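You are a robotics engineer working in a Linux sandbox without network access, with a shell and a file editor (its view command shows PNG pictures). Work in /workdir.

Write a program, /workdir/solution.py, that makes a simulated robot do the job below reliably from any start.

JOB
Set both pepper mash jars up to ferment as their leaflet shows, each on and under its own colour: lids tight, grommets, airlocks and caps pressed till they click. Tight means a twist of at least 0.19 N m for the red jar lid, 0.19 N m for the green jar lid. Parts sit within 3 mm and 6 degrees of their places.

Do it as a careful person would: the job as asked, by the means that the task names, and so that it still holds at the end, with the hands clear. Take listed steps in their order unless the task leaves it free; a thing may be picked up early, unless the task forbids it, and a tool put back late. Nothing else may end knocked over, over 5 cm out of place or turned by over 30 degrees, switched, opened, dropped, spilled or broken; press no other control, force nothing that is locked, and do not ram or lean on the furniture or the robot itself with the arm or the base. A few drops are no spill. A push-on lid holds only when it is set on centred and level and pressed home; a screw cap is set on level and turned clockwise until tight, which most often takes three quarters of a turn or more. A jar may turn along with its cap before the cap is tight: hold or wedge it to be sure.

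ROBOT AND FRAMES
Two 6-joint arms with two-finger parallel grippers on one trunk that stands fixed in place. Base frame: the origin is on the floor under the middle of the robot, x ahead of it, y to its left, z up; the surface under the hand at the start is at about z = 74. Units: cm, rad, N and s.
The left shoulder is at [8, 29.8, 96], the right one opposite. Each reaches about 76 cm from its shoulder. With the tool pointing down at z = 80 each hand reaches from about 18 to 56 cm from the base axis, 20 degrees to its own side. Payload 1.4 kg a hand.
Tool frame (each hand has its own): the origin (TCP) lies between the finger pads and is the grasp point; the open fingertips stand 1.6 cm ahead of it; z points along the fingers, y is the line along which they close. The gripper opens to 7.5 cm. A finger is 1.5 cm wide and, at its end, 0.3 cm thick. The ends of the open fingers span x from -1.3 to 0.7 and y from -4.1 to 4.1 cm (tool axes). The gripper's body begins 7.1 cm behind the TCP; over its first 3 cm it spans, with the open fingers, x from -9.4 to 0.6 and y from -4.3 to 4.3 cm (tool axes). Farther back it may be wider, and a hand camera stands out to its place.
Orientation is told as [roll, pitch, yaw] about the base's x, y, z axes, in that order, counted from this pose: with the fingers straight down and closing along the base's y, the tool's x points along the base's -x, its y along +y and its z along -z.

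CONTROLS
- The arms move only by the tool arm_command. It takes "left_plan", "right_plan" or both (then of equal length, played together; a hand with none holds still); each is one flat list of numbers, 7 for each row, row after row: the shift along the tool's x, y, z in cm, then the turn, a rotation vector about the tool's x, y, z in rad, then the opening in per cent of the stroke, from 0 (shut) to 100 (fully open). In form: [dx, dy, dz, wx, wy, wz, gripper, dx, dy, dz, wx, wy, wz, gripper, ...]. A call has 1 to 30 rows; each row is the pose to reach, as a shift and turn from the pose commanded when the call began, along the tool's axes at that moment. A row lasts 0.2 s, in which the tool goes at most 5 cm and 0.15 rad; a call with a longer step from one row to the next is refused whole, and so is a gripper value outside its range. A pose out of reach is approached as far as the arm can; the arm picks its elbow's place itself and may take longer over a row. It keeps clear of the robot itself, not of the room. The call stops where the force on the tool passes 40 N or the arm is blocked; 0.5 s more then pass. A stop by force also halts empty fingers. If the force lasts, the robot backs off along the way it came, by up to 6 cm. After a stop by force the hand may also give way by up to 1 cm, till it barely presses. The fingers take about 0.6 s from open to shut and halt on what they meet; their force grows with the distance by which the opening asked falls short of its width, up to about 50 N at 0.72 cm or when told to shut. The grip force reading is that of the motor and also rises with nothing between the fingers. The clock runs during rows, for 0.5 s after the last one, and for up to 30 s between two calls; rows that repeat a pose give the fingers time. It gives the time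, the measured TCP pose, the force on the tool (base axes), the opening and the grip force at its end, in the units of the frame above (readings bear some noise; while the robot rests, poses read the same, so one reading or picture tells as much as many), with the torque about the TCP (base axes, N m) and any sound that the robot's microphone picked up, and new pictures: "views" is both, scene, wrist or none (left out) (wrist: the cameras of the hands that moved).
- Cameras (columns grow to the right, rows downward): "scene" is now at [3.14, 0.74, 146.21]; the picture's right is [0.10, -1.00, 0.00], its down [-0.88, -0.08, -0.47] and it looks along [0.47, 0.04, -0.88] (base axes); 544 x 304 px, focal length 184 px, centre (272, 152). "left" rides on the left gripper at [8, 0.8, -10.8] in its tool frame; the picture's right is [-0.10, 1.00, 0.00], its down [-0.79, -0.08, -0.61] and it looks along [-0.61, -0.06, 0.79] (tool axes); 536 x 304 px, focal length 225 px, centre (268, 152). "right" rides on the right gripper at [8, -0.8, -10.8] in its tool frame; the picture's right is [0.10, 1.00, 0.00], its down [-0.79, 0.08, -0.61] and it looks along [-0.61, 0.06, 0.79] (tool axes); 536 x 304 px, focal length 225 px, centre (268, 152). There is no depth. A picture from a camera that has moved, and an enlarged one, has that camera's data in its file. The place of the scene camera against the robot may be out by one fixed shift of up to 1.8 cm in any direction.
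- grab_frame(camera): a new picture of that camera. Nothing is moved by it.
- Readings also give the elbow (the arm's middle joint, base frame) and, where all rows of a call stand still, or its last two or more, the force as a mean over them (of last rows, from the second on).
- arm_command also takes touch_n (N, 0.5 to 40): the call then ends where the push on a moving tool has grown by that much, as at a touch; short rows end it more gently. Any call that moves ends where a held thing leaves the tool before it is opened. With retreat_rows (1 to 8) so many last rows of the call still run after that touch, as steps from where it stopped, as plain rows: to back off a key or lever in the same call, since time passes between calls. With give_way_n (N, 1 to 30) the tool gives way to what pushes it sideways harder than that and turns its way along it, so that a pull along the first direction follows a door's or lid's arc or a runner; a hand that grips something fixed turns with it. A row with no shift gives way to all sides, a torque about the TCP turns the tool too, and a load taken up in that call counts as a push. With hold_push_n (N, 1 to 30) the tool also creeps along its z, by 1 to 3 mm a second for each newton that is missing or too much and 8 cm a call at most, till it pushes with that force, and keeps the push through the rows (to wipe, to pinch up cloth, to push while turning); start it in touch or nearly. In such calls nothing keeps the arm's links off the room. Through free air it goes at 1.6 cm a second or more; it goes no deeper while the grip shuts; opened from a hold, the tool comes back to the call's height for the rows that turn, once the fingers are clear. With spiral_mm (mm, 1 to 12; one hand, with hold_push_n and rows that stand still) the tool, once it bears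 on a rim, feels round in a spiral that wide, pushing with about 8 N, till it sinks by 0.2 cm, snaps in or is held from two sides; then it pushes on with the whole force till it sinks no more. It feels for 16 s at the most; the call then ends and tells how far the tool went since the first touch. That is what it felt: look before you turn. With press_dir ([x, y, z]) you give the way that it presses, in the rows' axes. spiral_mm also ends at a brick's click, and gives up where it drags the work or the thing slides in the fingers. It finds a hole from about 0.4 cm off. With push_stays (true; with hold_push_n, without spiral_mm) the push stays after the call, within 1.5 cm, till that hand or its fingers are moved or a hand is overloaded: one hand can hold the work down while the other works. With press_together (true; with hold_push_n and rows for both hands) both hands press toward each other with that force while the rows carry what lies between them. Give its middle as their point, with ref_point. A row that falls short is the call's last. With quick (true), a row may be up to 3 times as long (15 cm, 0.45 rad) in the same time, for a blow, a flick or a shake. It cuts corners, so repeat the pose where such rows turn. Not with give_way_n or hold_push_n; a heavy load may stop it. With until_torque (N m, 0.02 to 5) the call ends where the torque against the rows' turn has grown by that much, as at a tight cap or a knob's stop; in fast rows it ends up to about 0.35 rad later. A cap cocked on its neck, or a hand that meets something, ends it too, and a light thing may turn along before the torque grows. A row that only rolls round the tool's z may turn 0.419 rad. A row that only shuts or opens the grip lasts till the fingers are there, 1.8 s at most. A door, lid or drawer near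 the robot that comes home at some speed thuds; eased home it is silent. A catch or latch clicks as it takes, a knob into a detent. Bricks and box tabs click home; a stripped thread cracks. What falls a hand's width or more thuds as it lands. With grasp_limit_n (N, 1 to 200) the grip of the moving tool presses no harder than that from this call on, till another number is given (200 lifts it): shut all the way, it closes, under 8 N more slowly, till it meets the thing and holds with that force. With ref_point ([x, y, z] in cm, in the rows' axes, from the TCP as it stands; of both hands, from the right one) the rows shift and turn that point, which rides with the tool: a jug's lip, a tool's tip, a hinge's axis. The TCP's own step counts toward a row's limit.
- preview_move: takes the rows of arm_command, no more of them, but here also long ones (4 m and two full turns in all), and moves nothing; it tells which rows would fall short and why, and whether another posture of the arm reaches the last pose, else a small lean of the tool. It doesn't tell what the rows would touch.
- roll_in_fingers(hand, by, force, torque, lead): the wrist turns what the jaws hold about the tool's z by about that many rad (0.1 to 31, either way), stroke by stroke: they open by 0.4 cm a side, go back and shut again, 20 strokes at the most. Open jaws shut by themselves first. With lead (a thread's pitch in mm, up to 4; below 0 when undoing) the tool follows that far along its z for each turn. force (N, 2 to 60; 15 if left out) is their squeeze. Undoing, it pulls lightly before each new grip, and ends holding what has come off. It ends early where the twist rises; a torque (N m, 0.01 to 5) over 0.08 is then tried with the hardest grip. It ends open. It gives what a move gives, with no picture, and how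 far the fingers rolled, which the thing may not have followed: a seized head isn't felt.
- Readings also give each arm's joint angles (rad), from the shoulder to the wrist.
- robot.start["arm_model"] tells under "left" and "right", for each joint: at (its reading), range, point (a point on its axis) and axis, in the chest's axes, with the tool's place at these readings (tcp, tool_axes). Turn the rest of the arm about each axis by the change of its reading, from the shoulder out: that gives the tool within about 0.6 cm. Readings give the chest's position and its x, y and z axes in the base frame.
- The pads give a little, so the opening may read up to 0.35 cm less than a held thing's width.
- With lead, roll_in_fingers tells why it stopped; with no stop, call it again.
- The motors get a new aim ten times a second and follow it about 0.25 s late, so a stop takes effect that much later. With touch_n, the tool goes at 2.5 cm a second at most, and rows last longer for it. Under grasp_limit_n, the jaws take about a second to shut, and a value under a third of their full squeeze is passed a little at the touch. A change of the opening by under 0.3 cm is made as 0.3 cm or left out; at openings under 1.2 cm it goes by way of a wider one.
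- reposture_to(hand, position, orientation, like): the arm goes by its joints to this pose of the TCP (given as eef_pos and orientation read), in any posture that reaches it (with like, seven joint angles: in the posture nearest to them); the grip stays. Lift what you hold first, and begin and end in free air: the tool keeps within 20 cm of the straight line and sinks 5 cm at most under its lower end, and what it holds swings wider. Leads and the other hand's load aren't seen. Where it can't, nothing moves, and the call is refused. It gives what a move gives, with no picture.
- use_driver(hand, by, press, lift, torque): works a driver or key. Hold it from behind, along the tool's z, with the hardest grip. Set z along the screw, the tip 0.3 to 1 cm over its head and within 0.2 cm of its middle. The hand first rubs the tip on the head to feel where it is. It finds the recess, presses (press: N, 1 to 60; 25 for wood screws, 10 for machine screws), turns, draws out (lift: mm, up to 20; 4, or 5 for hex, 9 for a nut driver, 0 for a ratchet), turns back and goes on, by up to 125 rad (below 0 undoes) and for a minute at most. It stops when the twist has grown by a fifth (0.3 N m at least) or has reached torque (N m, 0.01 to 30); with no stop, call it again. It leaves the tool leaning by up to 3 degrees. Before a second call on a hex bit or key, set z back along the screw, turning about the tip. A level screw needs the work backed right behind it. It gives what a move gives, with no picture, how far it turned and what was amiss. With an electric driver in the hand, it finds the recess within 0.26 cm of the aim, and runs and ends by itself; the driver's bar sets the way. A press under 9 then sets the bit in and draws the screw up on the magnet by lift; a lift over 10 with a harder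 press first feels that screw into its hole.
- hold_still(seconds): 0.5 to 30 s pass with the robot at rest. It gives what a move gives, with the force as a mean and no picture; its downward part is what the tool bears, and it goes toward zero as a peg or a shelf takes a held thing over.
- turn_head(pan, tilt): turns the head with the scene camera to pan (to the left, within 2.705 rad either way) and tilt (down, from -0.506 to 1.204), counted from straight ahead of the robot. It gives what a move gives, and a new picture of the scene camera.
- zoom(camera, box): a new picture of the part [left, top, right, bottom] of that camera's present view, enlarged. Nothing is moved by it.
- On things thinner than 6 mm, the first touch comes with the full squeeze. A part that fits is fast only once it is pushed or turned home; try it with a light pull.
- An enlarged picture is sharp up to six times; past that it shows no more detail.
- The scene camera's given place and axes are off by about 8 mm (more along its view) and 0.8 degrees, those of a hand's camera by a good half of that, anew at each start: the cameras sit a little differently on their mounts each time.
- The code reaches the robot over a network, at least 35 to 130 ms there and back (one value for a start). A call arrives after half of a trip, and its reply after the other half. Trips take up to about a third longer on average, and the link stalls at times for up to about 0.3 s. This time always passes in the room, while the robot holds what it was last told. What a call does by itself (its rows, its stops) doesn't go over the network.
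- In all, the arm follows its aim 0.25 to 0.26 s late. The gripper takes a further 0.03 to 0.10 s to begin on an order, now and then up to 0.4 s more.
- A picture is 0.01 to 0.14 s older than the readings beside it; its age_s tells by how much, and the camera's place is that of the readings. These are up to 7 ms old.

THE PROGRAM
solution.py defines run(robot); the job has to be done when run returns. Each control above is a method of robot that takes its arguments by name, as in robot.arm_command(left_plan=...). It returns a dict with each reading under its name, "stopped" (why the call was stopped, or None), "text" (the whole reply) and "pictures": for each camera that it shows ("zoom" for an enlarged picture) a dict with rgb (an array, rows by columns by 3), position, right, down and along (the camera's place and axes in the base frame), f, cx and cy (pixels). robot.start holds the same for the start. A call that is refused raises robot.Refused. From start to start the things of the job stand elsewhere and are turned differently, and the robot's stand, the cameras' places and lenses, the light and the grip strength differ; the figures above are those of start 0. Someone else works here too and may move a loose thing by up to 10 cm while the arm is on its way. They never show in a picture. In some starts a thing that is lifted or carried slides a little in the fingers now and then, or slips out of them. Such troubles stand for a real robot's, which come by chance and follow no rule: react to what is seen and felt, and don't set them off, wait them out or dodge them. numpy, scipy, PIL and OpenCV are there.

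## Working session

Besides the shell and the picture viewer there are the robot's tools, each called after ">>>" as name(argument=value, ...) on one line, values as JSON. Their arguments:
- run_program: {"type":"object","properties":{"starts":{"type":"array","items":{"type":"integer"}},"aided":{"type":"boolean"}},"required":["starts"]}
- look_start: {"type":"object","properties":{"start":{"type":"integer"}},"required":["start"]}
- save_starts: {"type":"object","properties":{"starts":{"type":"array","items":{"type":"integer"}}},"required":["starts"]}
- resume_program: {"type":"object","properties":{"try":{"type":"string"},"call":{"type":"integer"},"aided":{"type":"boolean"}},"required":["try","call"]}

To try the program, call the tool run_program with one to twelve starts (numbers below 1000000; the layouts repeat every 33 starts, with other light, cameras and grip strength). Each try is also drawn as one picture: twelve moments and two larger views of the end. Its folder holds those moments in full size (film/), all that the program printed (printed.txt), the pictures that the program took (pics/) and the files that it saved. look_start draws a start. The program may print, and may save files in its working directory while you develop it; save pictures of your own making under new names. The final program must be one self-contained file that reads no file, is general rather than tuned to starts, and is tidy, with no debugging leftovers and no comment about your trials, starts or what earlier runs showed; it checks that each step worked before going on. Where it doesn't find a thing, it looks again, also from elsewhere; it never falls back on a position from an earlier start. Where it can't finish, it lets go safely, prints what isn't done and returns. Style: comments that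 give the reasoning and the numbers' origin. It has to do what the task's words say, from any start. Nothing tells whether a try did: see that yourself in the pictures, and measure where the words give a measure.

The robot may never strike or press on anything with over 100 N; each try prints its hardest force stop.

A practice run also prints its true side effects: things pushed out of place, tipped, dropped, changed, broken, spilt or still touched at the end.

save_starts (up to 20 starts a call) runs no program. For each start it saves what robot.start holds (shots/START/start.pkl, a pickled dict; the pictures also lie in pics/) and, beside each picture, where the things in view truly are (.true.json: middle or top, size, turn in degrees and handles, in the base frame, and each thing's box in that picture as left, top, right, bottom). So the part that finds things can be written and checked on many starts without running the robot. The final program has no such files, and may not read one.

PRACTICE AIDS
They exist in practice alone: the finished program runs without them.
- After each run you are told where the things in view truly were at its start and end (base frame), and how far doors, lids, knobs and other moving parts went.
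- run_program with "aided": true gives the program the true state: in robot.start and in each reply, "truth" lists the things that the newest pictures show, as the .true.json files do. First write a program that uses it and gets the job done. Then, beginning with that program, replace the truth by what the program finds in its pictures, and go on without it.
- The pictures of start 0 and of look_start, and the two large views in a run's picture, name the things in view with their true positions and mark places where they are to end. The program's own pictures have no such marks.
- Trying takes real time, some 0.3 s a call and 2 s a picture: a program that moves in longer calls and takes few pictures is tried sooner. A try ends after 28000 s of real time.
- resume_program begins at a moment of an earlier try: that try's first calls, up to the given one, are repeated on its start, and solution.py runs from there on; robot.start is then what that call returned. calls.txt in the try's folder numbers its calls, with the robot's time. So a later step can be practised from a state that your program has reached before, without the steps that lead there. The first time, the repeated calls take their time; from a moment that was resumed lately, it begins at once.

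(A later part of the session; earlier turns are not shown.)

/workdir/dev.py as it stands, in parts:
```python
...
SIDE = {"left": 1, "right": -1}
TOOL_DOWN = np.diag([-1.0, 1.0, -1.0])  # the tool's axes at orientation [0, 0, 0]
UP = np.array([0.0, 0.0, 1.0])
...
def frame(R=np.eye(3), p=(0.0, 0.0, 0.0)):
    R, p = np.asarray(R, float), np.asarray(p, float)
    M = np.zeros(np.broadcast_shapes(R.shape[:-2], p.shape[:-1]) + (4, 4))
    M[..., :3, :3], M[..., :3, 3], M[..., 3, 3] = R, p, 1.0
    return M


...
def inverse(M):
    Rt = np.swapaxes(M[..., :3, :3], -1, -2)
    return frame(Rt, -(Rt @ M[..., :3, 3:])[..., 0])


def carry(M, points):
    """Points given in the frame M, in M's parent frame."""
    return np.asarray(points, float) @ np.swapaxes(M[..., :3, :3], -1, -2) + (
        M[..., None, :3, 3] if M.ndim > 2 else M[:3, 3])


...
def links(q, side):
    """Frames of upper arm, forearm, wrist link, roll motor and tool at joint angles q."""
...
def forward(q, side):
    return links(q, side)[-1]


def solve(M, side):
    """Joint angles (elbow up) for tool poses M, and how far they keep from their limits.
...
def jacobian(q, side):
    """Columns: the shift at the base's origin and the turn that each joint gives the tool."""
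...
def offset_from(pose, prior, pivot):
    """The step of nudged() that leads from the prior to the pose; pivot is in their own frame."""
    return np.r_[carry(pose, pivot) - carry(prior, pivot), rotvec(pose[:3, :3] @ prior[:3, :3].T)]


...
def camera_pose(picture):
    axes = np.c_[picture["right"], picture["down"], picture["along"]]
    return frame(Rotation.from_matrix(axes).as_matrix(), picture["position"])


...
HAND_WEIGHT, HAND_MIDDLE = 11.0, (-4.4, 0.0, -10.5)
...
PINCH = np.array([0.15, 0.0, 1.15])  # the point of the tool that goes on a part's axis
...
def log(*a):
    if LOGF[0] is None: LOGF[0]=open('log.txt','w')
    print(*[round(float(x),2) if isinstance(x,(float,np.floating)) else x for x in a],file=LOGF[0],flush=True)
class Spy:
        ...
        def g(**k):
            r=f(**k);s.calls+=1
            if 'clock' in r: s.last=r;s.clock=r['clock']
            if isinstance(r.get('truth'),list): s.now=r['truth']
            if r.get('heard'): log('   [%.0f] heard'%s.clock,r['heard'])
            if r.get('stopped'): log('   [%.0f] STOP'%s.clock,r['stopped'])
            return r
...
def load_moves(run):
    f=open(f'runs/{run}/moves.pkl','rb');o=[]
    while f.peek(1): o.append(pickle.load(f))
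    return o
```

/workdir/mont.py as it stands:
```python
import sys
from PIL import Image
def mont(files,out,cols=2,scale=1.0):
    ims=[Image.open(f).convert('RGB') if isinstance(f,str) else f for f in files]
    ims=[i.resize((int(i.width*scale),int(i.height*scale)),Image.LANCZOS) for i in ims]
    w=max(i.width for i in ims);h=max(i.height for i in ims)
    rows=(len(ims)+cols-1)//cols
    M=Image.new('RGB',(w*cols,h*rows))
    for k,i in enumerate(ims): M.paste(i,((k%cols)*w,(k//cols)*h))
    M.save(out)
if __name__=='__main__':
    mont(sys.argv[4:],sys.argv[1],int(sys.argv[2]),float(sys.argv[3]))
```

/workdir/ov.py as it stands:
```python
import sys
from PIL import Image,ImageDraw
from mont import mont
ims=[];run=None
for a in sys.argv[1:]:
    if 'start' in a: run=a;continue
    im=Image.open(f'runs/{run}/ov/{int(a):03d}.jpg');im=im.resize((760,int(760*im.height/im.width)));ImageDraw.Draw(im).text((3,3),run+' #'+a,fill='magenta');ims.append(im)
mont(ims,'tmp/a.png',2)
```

```bash
cd /workdir; cut -c1-170 runs/016_start7/log.txt; ls runs/016_start7
```

```text
known 18 (array([ 24.75, -26.5 ]), array([87.75, 47.  ]))
green jar right [ 1. 25.  1.  1.] False
  #8 gap 4.77 inhand [-0.09 -0.02 -0.11  0.22 -0.23 -0.21]
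  hover #9 t38 est [-0.16  0.07] bot [-0.17  0.05] z 4.69 tilt 0.2 | true [-0.17  0.01] z 4.60 tilt 0/0 met 0.62 0.86 F [-10  -8  -6]
  near #10 t39 est [-0.13 -0.02] bot [-0.17 -0.04] z 3.76 tilt 0.3 | true [-0.17 -0.09] z 3.70 tilt 1/0 met 0.58 0.85 F [ 3  4 -1]
  sunk(4) #10 t45 est [0.03 0.03] bot [0.02 0.02] z 2.85 tilt 0.1 |   F [ 1  1 -2]
     on rim #11 t45 est [0.02 0.07] bot [-0.01  0.06] z 2.83 tilt 0.1 | true [0.03 0.01] z 2.80 tilt 0/0 met 0.58 0.82 F [ 1  1 -2]
  near #12 t47 est [0.1  0.13] bot [0.11 0.14] z 3.55 tilt 0.4 | true [0.13 0.11] z 3.50 tilt 0/0 met 0.57 0.83 F [12 11 -2]
  sunk(7) #12 t55 est [-0.02  0.1 ] bot [-0.07  0.12] z 2.89 tilt 0.5 |   F [3 2 0]
     on rim #13 t55 est [-0.03  0.18] bot [-0.06  0.21] z 2.95 tilt 0.5 | true [-0.07  0.11] z 2.90 tilt 1/0 met 0.58 0.81 F [3 2 0]
  near #14 t57 est [-0.02  0.17] bot [-0.05  0.2 ] z 3.20 tilt 0.5 | true [-0.07  0.11] z 3.10 tilt 1/0 met 0.58 0.85 F [ 2  2 -4]
  sunk(1) #14 t60 est [-0.02 -0.08] bot [-0.04 -0.09] z 2.76 tilt 0.0 |   F [-9 -8 -3]
  down #15 t62 est [ 0.01 -0.02] bot [-0.02 -0.02] z 1.25 tilt 0.1 | true [ 0.03 -0.09] z 1.20 tilt 0/0 met 0.58 0.82 F [7 5 6]
  left #16 t64 est [ 0.   -0.03] bot [ 0.   -0.02] z 1.22 tilt 0.5 | true [-0.07 -0.09] z 1.20 tilt 0/0 met 0.57 0.82 F [ 0  0 -2]
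weight left [1. 0. 1. 1.] True
  #20 gap 1.32 inhand [ 0.03 -0.02  0.15 -0.07  0.3   0.09]
weight left [ 0.98 15.    1.    1.  ] False
  #23 gap 1.32 inhand [ 0.19 -0.03  0.07  0.57  0.06  0.02]
  hover #24 t116 est [-0.18  0.21] bot [-0.21  0.23] z 10.13 tilt 1.9 | true [-0.2  0.3] z 10.20 tilt 1/0 met 0.74 0.51 F [ 9 -4  2]
  near #25 t117 est [-0.11  0.11] bot [-0.13  0.11] z 9.29 tilt 0.8 | true [-0.1  0.2] z 9.40 tilt 1/0 met 0.76 0.50 F [ 8 -5  1]
  sunk(1) #25 t120 est [-0.04  0.06] bot [-0.04  0.05] z 8.88 tilt 0.3 |   F [0 0 2]
     on rim #26 t120 est [-0.03  0.05] bot [-0.04  0.04] z 8.96 tilt 0.4 | true [-0.1  0.2] z 9.00 tilt 1/0 met 0.76 0.42 F [0 0 2]
  near #27 t122 est [0.02 0.01] bot [0.02 0.  ] z 9.65 tilt 0.5 | true [0.  0.1] z 9.70 tilt 1/0 met 0.75 0.47 F [-6  3 -3]
  sunk(9) #27 t132 est [0.01 0.15] bot [0.01 0.15] z 8.87 tilt 0.1 |   F [-3  2  0]
     on rim #28 t132 est [-0.    0.15] bot [-0.01  0.14] z 8.88 tilt 0.3 | true [0.  0.2] z 8.90 tilt 1/0 met 0.75 0.41 F [-3  2  0]
  near #29 t133 est [-0.13  0.21] bot [-0.14  0.21] z 9.39 tilt 0.3 | true [-0.1  0.3] z 9.50 tilt 1/0 met 0.74 0.50 F [10 -5 -1]
  sunk(9) #29 t144 est [ 0.01 -0.12] bot [ 0.   -0.14] z 8.89 tilt 0.9 |   F [ 2 -1  2]
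     on rim #30 t144 est [ 0.04 -0.12] bot [ 0.04 -0.13] z 8.93 tilt 0.5 | true [0. 0.] z 9.00 tilt 1/0 met 0.76 0.49 F [ 2 -1  2]
  near #31 t145 est [ 0.03 -0.12] bot [ 0.03 -0.12] z 9.54 tilt 0.4 | true [0. 0.] z 9.60 tilt 2/0 met 0.75 0.49 F [-5  3 -2]
  sunk(9) #31 t156 est [ 0.16 -0.05] bot [ 0.17 -0.05] z 9.01 tilt 0.3 |   F [1 0 2]
     on rim #32 t156 est [ 0.12 -0.11] bot [ 0.12 -0.11] z 9.04 tilt 0.1 | true [0.1 0. ] z 9.10 tilt 2/0 met 0.79 0.48 F [1 0 2]
  near #33 t157 est [ 0.13 -0.09] bot [ 0.14 -0.1 ] z 9.54 tilt 0.3 | true [0.1 0. ] z 9.60 tilt 2/0 met 0.71 0.49 F [-3  1 -3]
  sunk(9) #33 t168 est [ 0.01 -0.01] bot [ 0.01 -0.02] z 9.00 tilt 0.2 |   F [0 1 2]
     on rim #34 t168 est [ 0.   -0.02] bot [ 0.   -0.02] z 9.04 tilt 0.0 | true [0.  0.1] z 9.00 tilt 2/0 met 0.77 0.51 F [0 1 2]
  near #35 t169 est [ 0.02 -0.01] bot [ 0.02 -0.02] z 9.73 tilt 0.5 | true [0.  0.1] z 9.70 tilt 2/0 met 0.71 0.46 F [-3  2 -2]
  sunk(9) #35 t180 est [-0.01 -0.06] bot [-0.02 -0.06] z 8.46 tilt 0.6 |   F [0 0 2]
  down #36 t181 est [-0.08  0.06] bot [-0.09  0.06] z 7.73 tilt 0.2 | true [-0.2  0.1] z 7.70 tilt 1/0 met 0.70 0.44 F [ 8 -4  0]
  left #37 t183 est [ 0.28 -0.06] bot [ 0.29 -0.05] z 5.84 tilt 0.9 | true [0.2 0. ] z 5.80 tilt 0/0 met 0.76 0.47 F [-4  2 -3]
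green lid left [ 0.97 25.    0.98  1.  ] False
  #40 gap 5.43 inhand [-0.13 -0.01 -0.24 -0.25 -0.61  0.28]
stroke 108
  hover #41 t201 est [ 0.07 -0.24] bot [ 0.07 -0.26] z 11.00 tilt 1.0 | true [-0.1 -0.3] z 11.00 tilt 1/0 met 0.86 0.00 F [-3  1  1]
  near #42 t203 est [-0.09  0.07] bot [-0.1   0.07] z 9.30 tilt 0.2 | true [-0.2  0.1] z 9.40 tilt 0/0 met 0.81 0.45 F [ 2 -1  1]
  sunk(3) #42 t207 est [0.05 0.1 ] bot [0.04 0.11] z 8.89 tilt 0.3 |   F [-1  1  1]
     on rim #43 t207 est [0.03 0.07] bot [0.03 0.07] z 8.94 tilt 0.3 | true [-0.1  0.1] z 9.00 tilt 0/0 met 0.86 0.40 F [-1  1  1]
  near #44 t209 est [ 0.13 -0.02] bot [ 0.13 -0.02] z 9.75 tilt 0.7 | true [0. 0.] z 9.80 tilt 1/0 met 0.84 0.40 F [ 2  0 -2]
  sunk(2) #44 t212 est [0.01 0.09] bot [-0.    0.09] z 8.97 tilt 0.3 |   F [ 3 -1  1]
     on rim #45 t212 est [-0.02  0.07] bot [-0.02  0.07] z 9.06 tilt 0.3 | true [-0.1  0.1] z 9.10 tilt 0/0 met 0.83 0.42 F [ 3 -1  1]
  near #46 t214 est [0.07 0.01] bot [0.07 0.01] z 9.85 tilt 0.6 | true [0. 0.] z 9.90 tilt 1/0 met 0.84 0.40 F [ 3 -2 -1]
  sunk(5) #46 t221 est [ 0.05 -0.02] bot [ 0.05 -0.02] z 8.76 tilt 0.1 |   F [-6  2  0]
  down #47 t222 est [0.14 0.04] bot [0.14 0.03] z 8.32 tilt 0.4 | true [0. 0.] z 8.40 tilt 0/0 met 0.81 0.50 F [ 3 -2  7]
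   turn 15 Mz 0.09 own [ 6.13 -4.67 -5.92  1.16  1.79  0.4 ] [ -2.  -2.  10. -13.  -2.  -0.] z 8.18
   turn 30 Mz 0.15 own [ 4.42 -3.14 -6.76  0.79  1.25  0.17] [-2. -3.  7. -8. -1.  1.] z 8.14
   turn 45 Mz 0.14 own [ 4.88 -2.61 -6.64  0.69  1.36 -0.01] [ 0. -3.  8. -8.  6.  8.] z 8.08
   turn 60 Mz 0.13 own [ 9.96 -5.4  -5.71  1.47  2.69 -0.07] [  0.  -8.  15. -14.   3.   1.] z 8.06
   turn 75 Mz 0.07 own [-0.85  0.61 -7.78 -0.14 -0.18 -0.05] [ 0.  3. -0. -2.  4.  5.] z 7.97
   turn 90 Mz 0.13 own [ 1.93 -0.61 -7.47  0.22  0.52 -0.16] [ 1. -1.  3. -4.  3.  6.] z 7.94
   turn 105 Mz 0.10 own [-3.26  1.68 -8.67 -0.46 -0.84  0.09] [ 0.  2. -4.  2.  1. 10.] z 7.93
  stroke #48 t232 est [ 0.01 -0.07] bot [ 0.01 -0.08] z 8.22 tilt 0.6 | true [0. 0.] z 8.30 tilt 0/0 met 0.89 0.46 F [ 0 -1  2]
   yaws [-106.0, 178.0, -92.0]
   turn 120 Mz 0.11 own [-1.98  1.41 -8.14 -0.3  -0.58 -0.17] [-1.  4. -1.  5. -4.  6.] z 7.92
   turn 135 Mz 0.15 own [ 1.75 -1.17 -7.74  0.3   0.41  0.05] [-0. -1.  3.  3. -4.  2.] z 7.88
   turn 150 Mz 0.15 own [ 4.48 -2.39 -7.3   0.62  1.14 -0.02] [ 1. -4.  7.  1.  2.  8.] z 7.87
   turn 165 Mz 0.11 own [ 7.27 -4.17 -6.64  1.11  1.88 -0.1 ] [-2. -6. 11. -3. -0.  7.] z 7.85
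   turn 180 Mz 0.10 own [-4.65  2.1  -9.01 -0.64 -1.26  0.06] [-2.  4. -6. 12.  2.  6.] z 7.77
   turn 195 Mz 0.16 own [ 0.98 -0.51 -8.02  0.11  0.21 -0.14] [-1. -1.  1.  5.  4. 10.] z 7.76
   turn 210 Mz 0.11 own [12.1  -5.48 -5.37  1.66  3.12 -0.82] [ -3.  -8.  16. -11.   2.  11.] z 7.73
  stroke #49 t247 est [0.01 0.06] bot [0.01 0.05] z 8.15 tilt 0.3 | true [0. 0.] z 8.20 tilt 0/0 met 0.82 0.54 F [ 6 -3  2]
   yaws [150.0, 177.0, -92.0]
  left #50 t250 est [ 0.08 -0.01] bot [ 0.08 -0.03] z 8.09 tilt 1.0 | true [0. 0.] z 8.20 tilt 0/0 met 0.88 0.34 F [-1 -1 -2]
green grommet left [ 0.98 20.    0.98  0.98] False
the green grommet is not where it was
green grommet left [ 0.96 25.    0.96  0.99] False
the fingers missed the green grommet
green grommet left [ 0.96 25.    0.96  0.99] False
the fingers missed the green grommet
green grommet left [ 0.96 25.    0.96  0.99] False
the fingers missed the green grommet
calls.txt
film
film.png
log.txt
moves.pkl
ov
pics
printed.txt
solution.py
```

```bash
cd /workdir && cut -c1-170 runs/016_start4/log.txt | head -40
```

```text
known 18 (array([ 27.25, -29.25]), array([91. , 44.5]))
green jar right [ 0.99 30.    1.    1.  ] False
  #8 gap 4.72 inhand [ 0.04  0.03 -0.03 -0.89 -0.43 -1.  ]
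  hover #9 t40 est [-0.04 -0.18] bot [-0.08 -0.14] z 4.60 tilt 0.6 | true [ 0.03 -0.3 ] z 4.50 tilt 1/0 met 0.56 0.93 F [4 2 0]
  near #10 t42 est [-0.01 -0.17] bot [-0.03 -0.16] z 3.66 tilt 0.2 | true [ 0.13 -0.3 ] z 3.60 tilt 1/0 met 0.51 0.91 F [-1 -2 -2]
  sunk(1) #10 t44 est [0.03 0.1 ] bot [-0.    0.14] z 2.97 tilt 0.5 |   F [-2 -3 -1]
     on rim #11 t44 est [0.04 0.09] bot [0.   0.15] z 2.96 tilt 0.7 | true [ 0.13 -0.  ] z 2.90 tilt 1/0 met 0.50 0.88 F [-2 -3 -1]
  near #12 t46 est [0.06 0.1 ] bot [0.05 0.16] z 3.35 tilt 0.8 | true [ 0.13 -0.  ] z 3.30 tilt 1/0 met 0.49 0.90 F [ 2  2 -4]
  sunk(7) #12 t55 est [-0.01  0.08] bot [-0.02  0.13] z 3.33 tilt 0.6 |   F [-1 -2 -1]
     on rim #13 t55 est [0.02 0.07] bot [0.01 0.12] z 3.34 tilt 0.5 | true [ 0.13 -0.1 ] z 3.30 tilt 1/0 met 0.49 0.91 F [-1 -2 -1]
  near #14 t57 est [-0.02  0.03] bot [-0.02  0.09] z 3.76 tilt 0.6 | true [ 0.13 -0.  ] z 3.70 tilt 0/0 met 0.52 0.91 F [ 8  5 -4]
  sunk(9) #14 t68 est [-0.13 -0.14] bot [-0.14 -0.13] z 3.10 tilt 0.1 |   F [-3 -3 -2]
     on rim #15 t68 est [-0.08 -0.13] bot [-0.08 -0.11] z 3.19 tilt 0.1 | true [ 0.03 -0.2 ] z 3.10 tilt 1/0 met 0.52 0.90 F [-3 -3 -2]
  near #16 t69 est [-0.09 -0.11] bot [-0.08 -0.1 ] z 3.46 tilt 0.1 | true [ 0.03 -0.2 ] z 3.30 tilt 1/0 met 0.50 0.86 F [ 4  3 -3]
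  sunk(6) #16 t77 est [ 0.05 -0.01] bot [ 0.04 -0.01] z 2.98 tilt 0.2 |   F [-6 -5 -1]
     on rim #17 t77 est [0.09 0.06] bot [0.08 0.05] z 3.03 tilt 0.1 | true [ 0.13 -0.1 ] z 2.90 tilt 1/0 met 0.52 0.89 F [-6 -5 -1]
  near #18 t79 est [0.06 0.02] bot [0.06 0.02] z 3.26 tilt 0.1 | true [ 0.13 -0.1 ] z 3.10 tilt 1/0 met 0.53 0.91 F [-7 -4 -6]
  sunk(9) #18 t90 est [-0.05  0.14] bot [-0.06  0.17] z 2.94 tilt 0.2 |   F [-10  -5  -4]
     on rim #19 t90 est [0.01 0.12] bot [0.01 0.16] z 2.96 tilt 0.3 | true [ 0.03 -0.  ] z 2.90 tilt 1/0 met 0.54 0.90 F [-10  -5  -4]
  near #20 t92 est [0.01 0.11] bot [0.03 0.15] z 3.40 tilt 0.5 | true [ 0.13 -0.  ] z 3.30 tilt 1/0 met 0.49 0.89 F [ 2  0 -5]
  sunk(3) #20 t96 est [ 0.04 -0.  ] bot [ 0.05 -0.  ] z 2.92 tilt 0.3 |   F [-10  -6  -3]
     on rim #21 t96 est [0.1  0.05] bot [0.14 0.06] z 3.02 tilt 0.5 | true [ 0.13 -0.1 ] z 3.00 tilt 1/0 met 0.55 0.89 F [-10  -6  -3]
  near #22 t98 est [0.12 0.04] bot [0.17 0.05] z 3.31 tilt 0.7 | true [ 0.23 -0.1 ] z 3.20 tilt 1/0 met 0.53 0.89 F [ 3  1 -5]
  sunk(0) #22 t100 est [0.07 0.03] bot [0.11 0.03] z 3.05 tilt 0.5 |   F [-1  0 -2]
     on rim #23 t100 est [0.12 0.05] bot [0.16 0.06] z 3.11 tilt 0.5 | true [ 0.13 -0.1 ] z 3.10 tilt 1/0 met 0.52 0.90 F [-1  0 -2]
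  down #24 t104 est [0.25 0.02] bot [0.35 0.09] z 3.08 tilt 1.5 | true [-0.07 -0.2 ] z 2.90 tilt 4/0 met 0.42 0.87 F [-3  0  9]
  left #25 t107 est [0.24 0.02] bot [0.34 0.08] z 3.08 tilt 1.5 | true [0.13 1.  ] z 1.10 tilt 23/0 met 0.00 0.90 F [-1 -1 -3]
weight right [ 0.98 25.    0.98  1.  ] False
  #28 gap 1.32 inhand [ 0.01  0.01 -0.03  0.39  0.13 -0.1 ]
  hover #29 t128 est [-0.41 -0.06] bot [-0.39 -0.05] z 11.05 tilt 0.3 | true [-0.2 -1.1] z 12.80 tilt 1/23 met 0.73 0.00 F [10  6  2]
  near #30 t129 est [-0.61 -0.29] bot [-0.6  -0.28] z 9.00 tilt 1.1 | true [-0.3 -1.3] z 10.90 tilt 1/23 met 0.72 0.00 F [7 6 1]
  sunk(1) #30 t132 est [-0.21 -0.14] bot [-0.2  -0.13] z 8.65 tilt 0.5 |   F [-11  -6  -2]
  down #31 t133 est [-0.11 -0.09] bot [-0.09 -0.07] z 8.55 tilt 0.3 | true [ 0.2 -1.1] z 10.40 tilt 2/23 met 0.69 0.00 F [9 4 3]
  left #32 t136 est [-0.13 -0.11] bot [-0.11 -0.09] z 5.70 tilt 0.0 | true [ -1.8 -14.6] z -1.10 tilt 0/23 met 0.00 0.00 F [-1  0 -2]
green lid right [ 0.97 25.    0.98  0.98] False
  #35 gap 5.48 inhand [-0.06  0.01 -0.16 -0.49 -0.5   0.07]
stroke 66
  hover #36 t154 est [-0.06 -0.22] bot [-0.04 -0.22] z 10.54 tilt 2.5 | true [ 0. -1.] z 12.80 tilt 1/23 met 0.87 0.37 F [-12  -6  -3]
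  near #37 t156 est [-1.01 -0.49] bot [-1.06 -0.53] z 8.10 tilt 3.1 | true [-1.  -1.3] z 10.30 tilt 1/23 met 0.37 0.32 F [3 1 3]
  sunk(9) #37 t168 est [-0.69 -0.18] bot [-0.71 -0.22] z 9.24 tilt 1.9 |   F [-4 -2  0]
```

```bash
cd /workdir && cat > tmp/mv.py <<'E'
import sys
from dev import *
run,t0,t1=sys.argv[1],float(sys.argv[2]),float(sys.argv[3])
f=lambda v:' '.join('%4d'%x for x in np.round(v*1000))
for m in load_moves(run):
    if t0<=m['t']<=t1:
        a=m['aims'][-1]
        print('%5.1f %s n%2d'%(m['t'],'RL'[m['side']>0],len(m['aims'])),'da',f(a-m['a0']),'| dq',f(m['read']-m['r0']),'| lag',f(a-m['read']),'F',np.round(m['F']).astype(int),'z %.2f g%.2f'%(forward(m['read'],m['side'])[2,3],m['gap']),m['who'][0])
E
./py tmp/mv.py 016_start7 38 63; ./py tmp/mv.py 016_start7 115 146;  ./py tmp/mv.py 016_start7 270 290 | grep -v "g4.08\|g7.5"
```

```text
 39.4 R n 3 da  -16  -32   63  -54  -17   -6 | dq   -9   -9   52  -42   -6   -2 | lag   -5  -30   -4  -31   -6   -2 F [ 3  4 -1] z 87.60 g4.77 glide
 40.7 R n 2 da    4  -14   35  -36   16    3 | dq    1   -4   33  -33    7    1 | lag   -3  -44    6  -38    3   -1 F [ 7  6 -2] z 87.00 g4.77 take_aim
 41.6 R n 2 da    0   -9  -11   -1  -18    0 | dq   -1  -16   13  -17   -6   -1 | lag   -1  -38  -18  -23  -10    0 F [10  8 -2] z 87.56 g4.77 take_aim
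 42.6 R n 2 da    0   36  -23   31    7    0 | dq    0    6  -18   21   -2   -1 | lag   -1   -7  -24  -13   -2    0 F [-7 -6 -5] z 87.66 g4.77 take_aim
 43.6 R n 2 da    0  -15   11  -18    0    0 | dq    1   -3    4   -4    2    1 | lag   -3  -19  -16  -26   -4   -1 F [-9 -6 -6] z 87.71 g4.77 take_aim
 44.9 R n 4 da    0   42    0    8    0    0 | dq   -1   17    8   -9   -2   -1 | lag   -2    6  -24   -9   -3    0 F [ 1  1 -2] z 86.61 g4.77 sink
 46.6 R n 4 da    0  -53    0    0    0    0 | dq   -1  -14    0    2    1   -1 | lag   -2  -36  -17  -17   -4    0 F [12 11 -2] z 87.37 g4.77 sink
 47.9 R n 2 da    0   15    0    0  -10    0 | dq   -1    1    9   -3    0    0 | lag   -2  -20  -24  -15  -13    0 F [ 1  2 -4] z 87.18 g4.77 take_aim
 48.9 R n 2 da    0  -23    0  -12   -4    0 | dq   -2   -2    1   -4  -12   -1 | lag    0  -42  -26  -23   -5    0 F [ 0  1 -6] z 87.27 g4.77 take_aim
 49.8 R n 2 da    0   -6    0    8   17    0 | dq    0   -6  -11    8   11    0 | lag    0  -42  -15  -23    2    0 F [ 5  5 -4] z 87.92 g4.77 take_aim
 50.8 R n 2 da    0   36    0   -9  -21    0 | dq    0    1    1   -6  -14    1 | lag   -1   -7  -16  -25   -5   -1 F [-7 -5 -4] z 87.88 g4.77 take_aim
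 51.8 R n 2 da    0    5    0   21   20    0 | dq    0   -1    4    1    6   -1 | lag    0    0  -19   -5    9   -1 F [7 6 0] z 87.84 g4.77 take_aim
 52.8 R n 2 da    0    5    0    2    1    0 | dq    0    5    1    7    3    0 | lag    0    0  -20  -11    7   -1 F [ 3  2 -1] z 87.51 g4.77 take_aim
 53.8 R n 2 da    0  -15    0  -22  -15    0 | dq    1   -1    2   -7   -3    1 | lag   -1  -14  -22  -26   -5   -2 F [-5 -4 -5] z 87.57 g4.77 take_aim
 55.1 R n 4 da    0   39    0    8    7    0 | dq    0   17   -3    0    1    0 | lag   -1    7  -18  -18    1   -1 F [3 2 0] z 86.72 g4.77 sink
 57.0 R n 4 da    0  -53    0    0    0    0 | dq   -1   -4   -5    5    0   -1 | lag    0  -42  -14  -23    2    1 F [ 2  2 -4] z 87.06 g4.77 sink
 58.4 R n 2 da    0  -19   30  -16   16    0 | dq    0  -22   19   -9    8    1 | lag    0  -38   -3  -30   10   -1 F [ 3  2 -3] z 87.77 g4.77 take_aim
 59.7 R n 4 da    0   57  -11    8   -7    0 | dq    1   16   11  -11    0   -3 | lag   -2    3  -25  -11    4    2 F [-9 -8 -3] z 86.62 g4.77 sink
 61.9 R n 8 da    6   20   94  -64   -1    3 | dq    3    6   55  -58    0    2 | lag    2   17   15  -17    3    3 F [7 5 6] z 84.93 g4.77 glide
115.7 L n17 da  355  753 -1599  818  138  511 | dq  347  759 -1619  837  128  505 | lag    5  -18    7  -11    9    5 F [ 9 -4  2] z 88.36 g1.32 travel
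117.0 L n 2 da    0  -36   94  -81  -12    4 | dq   -1  -37  102  -91   -4    5 | lag    5  -19    3   -5   -1    4 F [ 8 -5  1] z 87.58 g1.32 glide
118.3 L n 2 da   -2  -24   30  -31   -6  -16 | dq   -1  -27   32  -34   -2   -8 | lag    2  -18    4   -6   -7   -4 F [ 7 -4  1] z 88.06 g1.32 take_aim
119.7 L n 4 da    0   58  -11    8    7    6 | dq   -1   17    5   -4    1    1 | lag    3   23  -12    6    0    2 F [0 0 2] z 87.12 g1.32 sink
121.5 L n 4 da    0  -56    0    0    0    0 | dq   -2  -12   -6    7   -2   -1 | lag    4  -19   -7   -1    2    2 F [-6  3 -3] z 87.88 g1.32 sink
122.7 L n 2 da    0   -9   25  -20   10    0 | dq    1   -1    1   -8    6   -1 | lag    2  -26   16  -13    5    2 F [12 -6  0] z 87.96 g1.32 take_aim
123.7 L n 2 da    0   -7   13   -3  -16    9 | dq    0  -11   22  -12   -4    9 | lag    2  -21    8   -4   -6    3 F [ 5 -2 -1] z 87.94 g1.32 take_aim
124.6 L n 2 da    0   15  -11   18   16  -17 | dq    0   -1    5    1    6   -7 | lag    2   -5   -9   13    4   -8 F [ 3 -2  0] z 87.85 g1.32 take_aim
125.6 L n 2 da    0   21  -25    8  -16    6 | dq    0    3  -18   14  -11   -2 | lag    3   13  -15    7   -1    1 F [-8  4 -3] z 88.16 g1.32 take_aim
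126.5 L n 2 da    0    5   11  -18   22   10 | dq    0    5    2  -14   13    6 | lag    3   13   -7    2    8    4 F [-5  2  0] z 87.89 g1.32 take_aim
127.5 L n 2 da    0  -15    0   25  -17   -6 | dq    0   -2    0   13   -7   -3 | lag    3    0   -7   14   -2    0 F [ 4 -2  0] z 87.95 g1.32 take_aim
128.5 L n 2 da    0    0    0  -20   17    0 | dq   -2    1    0   -3    6    1 | lag    5   -1   -7   -2    9    0 F [-6  4 -2] z 87.90 g1.32 take_aim
129.4 L n 2 da    0    0    0    8  -20    0 | dq    1   -1    2   -3   -8    0 | lag    3    1   -9    9   -3   -1 F [ 1 -1  0] z 87.91 g1.32 take_aim
130.4 L n 2 da    0    0    0    0   15    0 | dq    1   -1    3    1    9    1 | lag    2    2  -12    7    3   -2 F [-2  3  0] z 87.88 g1.32 take_aim
131.7 L n 4 da    0   42    0    0   -7    0 | dq    1   18    1   -8   -2   -1 | lag    1   26  -13   15   -2   -1 F [-3  2  0] z 87.01 g1.32 sink
133.3 L n 4 da    0  -56    0    0    0    0 | dq   -2   -8   -5   11   -1   -1 | lag    1  -23   -6    2   -2   -1 F [10 -5 -1] z 87.53 g1.32 sink
134.6 L n 2 da    0   -6    0  -19  -19    0 | dq   -2   -3   -2  -10  -17   -1 | lag    2  -21   -4   -7   -5    0 F [ 4 -2 -1] z 88.00 g1.32 take_aim
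135.5 L n 2 da    0   15    0   17   19    0 | dq   -1   -2    5    1    7    1 | lag    3   -5   -9    9    6   -1 F [0 0 0] z 87.92 g1.32 take_aim
136.5 L n 2 da    0    0    0  -20  -17    0 | dq   -1    0    0  -14   -7   -1 | lag    3   -5   -9    2   -3   -1 F [ 3 -1  0] z 87.97 g1.32 take_aim
137.4 L n 2 da    0    0    0   26   16    0 | dq    2    1   -1   18    9   -1 | lag    2   -5   -8    9    4    0 F [-2  1 -1] z 87.91 g1.32 take_aim
138.4 L n 2 da    0    0    0  -23  -20    0 | dq    1   -2    3  -15   -7    1 | lag    1   -4  -10    1   -9   -1 F [ 2 -1  0] z 87.96 g1.32 take_aim
139.3 L n 2 da    0    0    0   21   15    0 | dq   -1    3   -6   17    1   -1 | lag    2   -7   -4    5    5    0 F [ 2  0 -1] z 87.94 g1.32 take_aim
140.3 L n 2 da    0    0    0  -23    1    0 | dq    0    0    0   -6    4    0 | lag    2   -7   -4  -11    2    0 F [-4  2 -2] z 87.98 g1.32 take_aim
141.3 L n 2 da    0    0    0    8  -16    0 | dq    0   -1    2   -1   -7    0 | lag    1   -6   -6   -2   -7   -1 F [-7  4 -2] z 87.96 g1.32 take_aim
142.2 L n 2 da    0    0    0    0   18    0 | dq    0   -1    3   -7    7    0 | lag    2   -5   -9    5    4   -1 F [ 1  0 -1] z 87.96 g1.32 take_aim
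143.6 L n 4 da    0   41    0    0   -7    0 | dq   -1   17    1   -1   -2   -1 | lag    2   20   -9    5    0    0 F [ 2 -1  2] z 87.11 g1.32 sink
145.3 L n 4 da    0  -56    0    0    0    0 | dq   -1  -12   -4    7   -1    0 | lag    1  -27   -2   -4   -1   -1 F [-5  3 -2] z 87.73 g1.32 sink
270.8 L n 2 da    4  -15   11  -13   -1    6 | dq    0    0    1  -16   -2    0 | lag   -2   -4    2   -7   -7   -2 F [0 0 0] z 77.22 g4.07 take_aim
272.2 L n 4 da    0   34    0    8    7    0 | dq   -1   18    1   -4    1    0 | lag   -2   11    0    6   -1   -2 F [ 0 -1  1] z 76.55 g4.07 sink
273.5 L n 1 da    0    0    0    0    0    0 | dq   -2    1    1   -1   -3   -2 | lag    0   10    0    7    2   -1 F [-2  1  4] z 76.50 g1.32 run
274.5 L n 1 da    0    0    0    0    0    0 | dq    0    0    0    0    0    0 | lag    0   10    0    7    2   -1 F [0 1 1] z 76.50 g4.03 run
278.5 L n17 da -908 -1097 -462 1324  -96 -152 | dq -904 -1096 -447 1323  -92 -149 | lag   -4    9  -15    8   -2   -4 F [-1  0 -5] z 112.92 g4.03 travel
279.4 R n 2 da   13  -30   -6    4   14   12 | dq   21  -15   -7    2   20   14 | lag   -2   -9   -7    0   -3    0 F [ 0 -2 -2] z 113.62 g6.07 glide
281.8 R n 2 da  -13   30   22   -8  -14  -12 | dq   -9   14    8   -3   -7   -5 | lag   -7    7    8   -5   -9   -8 F [-1  2  4] z 113.20 g6.07 glide
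284.9 L n13 da  926  746  446 -982   96  153 | dq  917  746  438 -965   98  154 | lag    5    9   -8   -9   -5   -5 F [0 1 0] z 86.75 g4.03 travel
286.9 L n 5 da  -20  332    6 -339   -6   -7 | dq  -13  330   12 -343   -4   -6 | lag   -5   12  -13   -2   -8  -10 F [-3  4  2] z 77.09 g4.03 travel
288.0 L n 2 da    4  -15   11  -12    7   -6 | dq   -1    0   -1   -8    0   -9 | lag   -3   -3    1   -9   -3   -8 F [-1  2 -1] z 77.22 g4.03 take_aim
289.4 L n 4 da    0   34    0    8    0    6 | dq   -1   22    2   -2   -2    0 | lag   -2    9   -1    1   -1   -2 F [-2  1  1] z 76.38 g4.03 sink
```

```bash
cd /workdir && cat > tmp/nz.py <<'E'
from dev import *
for run in ['010_start7','010_start9']:
    L=pickle.load(open(f'runs/{run}/log.pkl','rb'))
    st=[r for t,r,e in L if t=='start'][0];A=[];B=[];C=[];D=[]
    for n in SIDE:
        rd=lambda r:frame(Rotation.from_euler('xyz',r[n+'_orientation']).as_matrix()@TOOL_DOWN,r[n+'_eef_pos'])
        ja=lambda r:np.delete(r[n+'_joint angles'],2)
        mount=inverse(forward(ja(st),SIDE[n]))@camera_pose(st['pictures'][n]);b=[]
        for t,r,e in L:
            if n+'_joint angles' in r and n in r.get('pictures',{}) and t!='start':
                M=forward(ja(r),SIDE[n]);A.append(offset_from(rd(r),M,np.zeros(3))*[10,10,10,1e3,1e3,1e3]);C.append((solve(rd(r),SIDE[n])[0]-ja(r))*1e3)
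                b.append(offset_from(inverse(M)@camera_pose(r['pictures'][n]),mount,np.zeros(3))*[10,10,10,1e3,1e3,1e3])
                D.append(np.r_[(inverse(camera_pose(r['pictures'][n]))@np.r_[r[n+'_eef_pos'],1])[:3]*10]-(inverse(mount)[:3,3]*10))
        if b: B+=list(b-np.mean(b,0))
    print(run,len(A));print('pose - FK(joints) mean',np.mean(A,0),'sd',np.std(A,0));print('joints',np.std(C,0));print('cam - FK',np.std(B,0));print('pos in cam',np.std(D,0))
print(r['left_joint angles'],r['left_orientation'],r['left_eef_pos'],[ (k,r2['pictures'][k]['position'],r2['pictures'][k]['right']) for t,r2,e in L[-1:] for k in r2['pictures']])
E
./py tmp/nz.py
```

```text
010_start7 30
pose - FK(joints) mean [ 0.04  0.07 -0.07  0.12 -0.13  0.27] sd [0.22 0.21 0.32 0.92 1.1  1.29]
joints [0.61 0.8  1.19 1.22 1.08 1.27]
cam - FK [0.3  0.32 0.3  0.67 0.9  0.8 ]
pos in cam [0.5  0.25 0.27]
010_start9 29
pose - FK(joints) mean [ 0.02  0.06 -0.02 -0.04 -0.35  0.37] sd [0.22 0.24 0.25 0.71 1.02 1.01]
joints [0.76 0.91 0.97 0.92 0.68 0.84]
cam - FK [0.28 0.2  0.24 0.72 0.94 0.9 ]
pos in cam [0.26 0.24 0.39]
[-0.066, -0.567, 0.0, 1.674, 1.375, 1.534, -0.052] [0.004, -0.662, 0.0] [24.27, 30.84, 112.94] []
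```

```bash
cd /workdir && cat > tmp/db.py <<'E'
from dev import *
import glob,sys
def grav(q,side,load=0):
    F=links(q,side);J=jacobian(q,side);t=np.zeros(6)
    for k,(link,pt,w) in enumerate([(0,(0,0,13),14),(1,(0,0,12),10),(2,(0,0,4),7),(4,HAND_MIDDLE,11),(4,PINCH,load)]):
        p=carry(F[link],pt);x=np.r_[w*UP,np.cross(p,w*UP)]@J/100;x[[2,3,5,6,6][k]:]=0;t+=x
    return t
R={}
for d in sorted(glob.glob('runs/01[56]_*')):
    run=d[5:]
    for m in load_moves(run):
        if m['who'][-1]!='move' and 0: continue
        if m['held']=='jar' or not ('travel' in m['who'] or 'glide' in m['who']) or (m['held'] and 'glide' in m['who']): continue
        a=np.r_[[m['a0']],m['aims']];q=m['read'];g=grav(q,m['side'])
        for j in range(6):
            dd=np.diff(a[:,j]);k=len(dd)-1;s=np.sign(dd[-1]);tot=0
            while k>=0 and np.sign(dd[k])==s: tot+=abs(dd[k]);k-=1
            if tot>0.07: R.setdefault(j,[]).append((run+'RL'[m['side']>0],abs(g[j]),s,(a[-1,j]-q[j])*1e3,abs(dd[-1]),np.sign(g[j])))
for j in range(6):
    r=R[j];g=np.array([x[1] for x in r]);s=np.array([x[2] for x in r]);l=np.array([x[3] for x in r]);sg=np.array([x[5] for x in r])
    A=np.c_[s,s*g,np.ones(len(g)),g*sg][:,:4 if j else 1];c=np.linalg.lstsq(A,l,rcond=None)[0];res=l-A@c
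    print(j,len(r),'g range %.1f..%.1f'%(g.min(),g.max()),'coef',c,'res sd %.1f'%res.std(),'const sd %.1f'%np.std(l*s),' per arm:',' '.join('%.1f'%np.mean((res*s)[[x[0]==k for x in r]]) for k in sorted({x[0] for x in r}) if sum(x[0]==k for x in r)>3))
E
./py tmp/db.py
```

```text
0 64 g range 0.0..0.0 coef [4.38] res sd 4.7 const sd 4.7  per arm: 1.6 0.2 -3.2 1.7 -1.1 -0.7 4.7 -2.2
1 101 g range 0.3..14.6 coef [ 3.3   1.04 -0.9  -0.04] res sd 3.9 const sd 5.6  per arm: 1.6 2.9 0.6 -0.3 0.9 -0.4 0.1 -0.9 0.1 -3.2 1.1
2 81 g range 3.8..6.7 coef [-23.98   6.09  26.51   4.9 ] res sd 6.1 const sd 7.5  per arm: 3.7 -2.4 1.0 0.8 -3.6 0.3 -1.1 -2.5 0.1
3 116 g range 0.0..1.2 coef [8.56 0.76 3.05 2.81] res sd 5.1 const sd 5.2  per arm: -1.5 -1.4 1.0 1.6 1.9 -2.7 -1.9 0.8 0.5 0.2
4 50 g range 0.0..0.4 coef [  6.44 -10.33   0.45  13.  ] res sd 4.6 const sd 4.6  per arm: -1.7 -2.8 -0.8 3.2 -0.8
5 57 g range 0.0..0.0 coef [ 5.71 -0.    0.58  0.  ] res sd 3.8 const sd 3.9  per arm: 3.8 -0.1 -3.4 -0.6 0.1 -1.4 1.1 0.4
```

```bash
cd /workdir && grep -A12 "grommet" runs/016_start4/log.txt | cut -c1-170 | head -30; for s in 4 5 7 8; do ./py tmp/mv.py 016_start$s 200 400 | grep " n 1 " | awk '{print $1,$(NF-2),$(NF-1)}' | tr '\n' ';'; echo; done; grep -v "turn" runs/016_start8/log.txt | tail -22 | cut -c1-170; ls runs/016_start4/ov | tail -1
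```

```text
green grommet right [ 0.98 25.    0.99  0.98] False
  #52 gap 1.43 inhand [-0.23 -0.02 -0.09  0.57 -1.79 -0.44]
  hover #53 t287 est [0.01 0.29] bot [0.   0.27] z 3.40 tilt 0.5 | true [7.7 0.9] z 11.00 tilt 21/164 met 0.00 0.00 F [-11  -6  -2]
  near #54 t289 est [-0.23 -0.03] bot [-0.25 -0.07] z 1.70 tilt 0.9 | true [7.6 0.6] z 9.30 tilt 22/164 met 0.00 0.00 F [12  7  1]
  sunk(3) #54 t294 est [-0.3  -0.14] bot [-0.32 -0.18] z 0.71 tilt 1.2 |   F [-15  -8  -2]
  down #55 t294 est [-0.18 -0.06] bot [-0.2  -0.09] z 0.75 tilt 1.1 | true [7.5 0.5] z 8.20 tilt 22/164 met -1.00 0.00 F [-15  -8  -2]
  press 4 [  0.  -8.  24. -12.  -2.  -1.] #56 t295 est [-0.2   0.16] bot [-0.21  0.13] z 0.13 tilt 0.4 | true [7.5 0.5] z 7.80 tilt 22/164 met -1.00 0.00 F [6 4 3]
  press 8 [ 1. -3.  8.  2. -7. -3.] #57 t297 est [-0.18  0.06] bot [-0.2   0.04] z 0.12 tilt 0.4 | true [7.5 0.5] z 7.80 tilt 21/164 met -1.00 0.00 F [-10  -5   6]
  press 12 [-1. -2.  2.  6. -4.  3.] #58 t298 est [-0.16  0.01] bot [-0.18 -0.01] z 0.08 tilt 0.4 | true [7.5 0.4] z 7.80 tilt 21/165 met -1.00 0.00 F [ 0 -1 14]
  press 16 [ 1.  4. -9. 16. -0. -0.] #59 t300 est [-0.14 -0.06] bot [-0.16 -0.08] z 0.04 tilt 0.5 | true [7.6 0.4] z 7.70 tilt 21/165 met -1.00 0.00 F [ 2  2 18]
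  press 20 [ -0. -11.  21.  -2.   2.   0.] #60 t301 est [-0.17 -0.18] bot [-0.19 -0.2 ] z 0.04 tilt 0.1 | true [7.6 0.3] z 7.70 tilt 21/165 met -1.00 0.00 F [ 0  0 20]
  press 25 [  0.  12. -19.  35.   1.  -4.] #61 t302 est [-0.16 -0.25] bot [-0.18 -0.28] z -0.03 tilt 0.9 | true [7.6 0.2] z 7.60 tilt 22/165 met -1.00 0.00 F [-2 -1 25]
   [304] STOP stopped in row 3 (right hand): the arm was blocked; the commanded pose is now the measured one
205.3 85.88 g7.48;210.3 85.84 g0.00;217.6 85.52 g7.46;222.7 85.34 g0.00;231.7 84.52 g7.43;236.9 84.55 g0.00;244.5 85.07 g7.46;249.5 84.88 g0.00;257.2 84.62 g7.46;262.4 84.42 g0.00;268.6 84.11 g1.28;281.9 76.82 g1.43;
214.6 77.93 g1.21;215.6 77.92 g4.11;232.1 76.24 g1.23;233.1 76.24 g4.13;
233.0 85.32 g7.50;238.1 85.14 g5.46;248.6 84.90 g6.78;273.5 76.50 g1.32;274.5 76.50 g4.03;292.4 76.83 g1.23;293.4 76.81 g4.05;310.1 76.47 g1.30;311.0 76.46 g4.09;
204.5 76.79 g1.23;205.5 76.78 g4.03;227.5 76.91 g1.21;228.5 76.90 g4.11;251.4 77.05 g1.21;252.4 76.95 g4.11;272.2 77.00 g1.21;273.2 76.95 g4.11;
stroke 60
  hover #31 t150 est [-0.03 -0.08] bot [-0.04 -0.09] z 10.44 tilt 0.6 | true [-0.1  0. ] z 10.60 tilt 0/0 met 0.93 0.41 F [-12  -8  -2]
  near #32 t151 est [-0.04  0.1 ] bot [-0.05  0.1 ] z 9.65 tilt 0.4 | true [-0.1  0.1] z 9.70 tilt 0/0 met 0.89 0.46 F [2 2 0]
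  sunk(2) #32 t155 est [0.06 0.06] bot [0.06 0.06] z 8.85 tilt 0.1 |   F [4 3 1]
     on rim #33 t155 est [0.13 0.08] bot [0.13 0.08] z 8.91 tilt 0.3 | true [0.  0.1] z 9.00 tilt 0/0 met 0.94 0.46 F [4 3 1]
  near #34 t157 est [0.1  0.05] bot [0.1  0.05] z 9.39 tilt 0.4 | true [0.  0.1] z 9.40 tilt 1/0 met 0.94 0.48 F [ 4  2 -1]
  sunk(5) #34 t164 est [0.06 0.11] bot [0.05 0.11] z 8.87 tilt 0.3 |   F [-11  -7   0]
     on rim #35 t164 est [0.13 0.17] bot [0.12 0.17] z 9.05 tilt 0.2 | true [0.  0.2] z 9.10 tilt 0/0 met 0.94 0.46 F [-11  -7   0]
  near #36 t166 est [-0.03  0.02] bot [-0.04  0.02] z 9.30 tilt 0.4 | true [-0.1  0. ] z 9.30 tilt 0/0 met 0.95 0.39 F [-7 -4 -3]
  sunk(9) #36 t177 est [ 0.05 -0.06] bot [ 0.05 -0.07] z 8.25 tilt 0.5 |   F [-10  -6  -2]
  down #37 t178 est [0.08 0.04] bot [0.07 0.04] z 8.35 tilt 0.4 | true [0. 0.] z 8.40 tilt 0/0 met 0.85 0.51 F [8 5 2]
  stroke #38 t184 est [0.11 0.08] bot [0.1  0.08] z 8.28 tilt 0.1 | true [0. 0.] z 8.40 tilt 0/0 met 0.87 0.42 F [3 2 1]
   yaws [69.0, 40.0, -49.0]
  left #39 t186 est [0.13 0.08] bot [0.12 0.08] z 8.27 tilt 0.3 | true [0. 0.] z 8.40 tilt 0/0 met 0.86 0.46 F [ 0 -2 -2]
green grommet right [ 0.98 35.    1.    1.  ] False
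the fingers missed the green grommet
green grommet left [ 0.99 25.    1.    1.  ] False
the fingers missed the green grommet
green grommet left [ 0.99 25.    1.    1.  ] False
the fingers missed the green grommet
green grommet left [ 0.99 25.    1.    1.  ] False
the fingers missed the green grommet
061.pkl
```

```bash
cd /workdir && ./py ov.py 016_start4 51 52 016_start7 26 43
```

```text
(no output)
```

View /workdir/tmp/a.png

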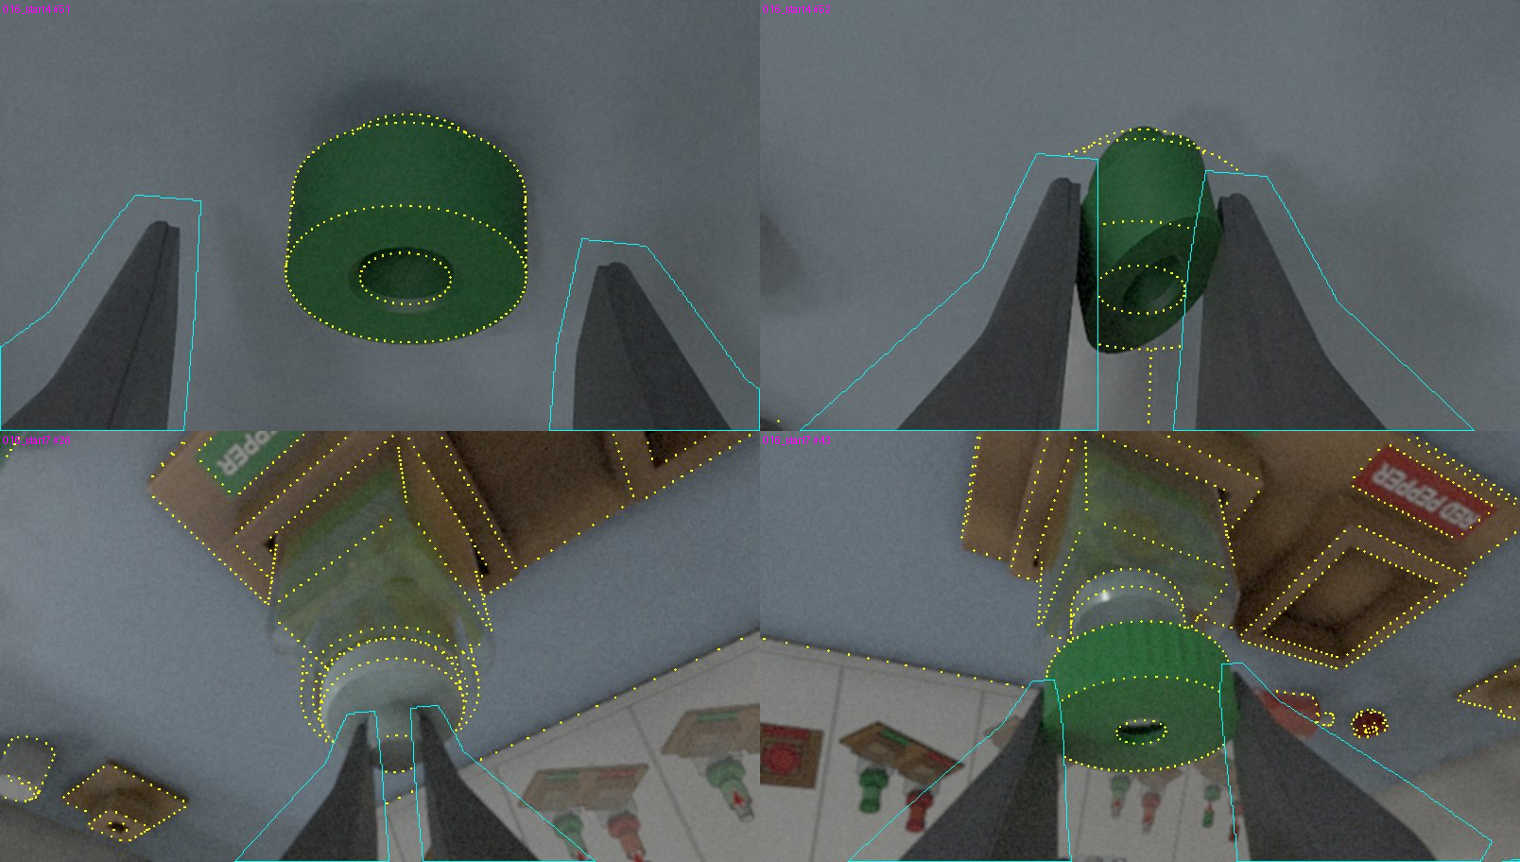

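```bash
cd /workdir && cat > tmp/x.py <<'E'
from dev import *
for m in load_moves('016_start4')[-7:]:
    A=forward(m['aims'][-1],m['side']);R=forward(m['read'],m['side']);print(m['t'],m['aims'][-1],m['read'],offset_from(A,R,np.zeros(3)),m['F'])
E
./py tmp/x.py; tail -3 runs/016_start4/calls.txt | cut -c1-400; grep -n "blocked" -r runs/0*/log.txt runs/0*/printed.txt | head -5 | cut -c1-250
```

```text
295.1 [0.52 1.07 0.79 0.95 1.57 0.07] [0.52 1.05 0.79 0.92 1.58 0.08] [-0.74 -0.52 -1.21 -0.02  0.04  0.  ] [5.7, 3.9, 2.8]
296.6 [0.51 1.1  0.84 0.94 1.56 0.07] [0.51 1.04 0.81 0.91 1.57 0.07] [-1.96 -1.41 -3.89 -0.06  0.11 -0.  ] [-9.5, -4.7, 5.6]
298.1 [0.52 1.14 0.83 0.96 1.58 0.08] [0.52 1.05 0.8  0.91 1.57 0.08] [-2.91 -1.91 -6.01 -0.09  0.15 -0.01] [-0.3, -0.8, 13.6]
299.6 [0.52 1.17 0.85 0.98 1.58 0.07] [0.52 1.05 0.79 0.92 1.58 0.07] [-4.22 -2.53 -7.68 -0.12  0.2   0.  ] [2.5, 1.6, 17.7]
301.0 [0.52 1.18 0.89 1.   1.58 0.07] [0.52 1.04 0.82 0.9  1.58 0.07] [-5.65 -3.15 -8.53 -0.15  0.26  0.  ] [0.2, 0.2, 19.9]
302.5 [0.52 1.24 0.89 1.04 1.56 0.07] [0.52 1.07 0.79 0.94 1.58 0.07] [ -7.55  -3.98 -10.7   -0.17   0.33   0.  ] [-2.1, -1.4, 24.6]
304.4 [0.52 1.24 0.93 1.06 1.56 0.08] [0.52 1.04 0.82 0.9  1.59 0.07] [ -9.81  -4.83 -12.47  -0.21   0.43   0.  ] [-3.8, -2.9, 3.8]
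270 302.5 s arm_command
271 302.6 s zoom
272 304.4 s arm_command
runs/016_start4/log.txt:97:   [304] STOP stopped in row 3 (right hand): the arm was blocked; the commanded pose is now the measured one
runs/016_start4/printed.txt:20:dev.Overload: stopped in row 3 (right hand): the arm was blocked; the commanded pose is now the measured one
```

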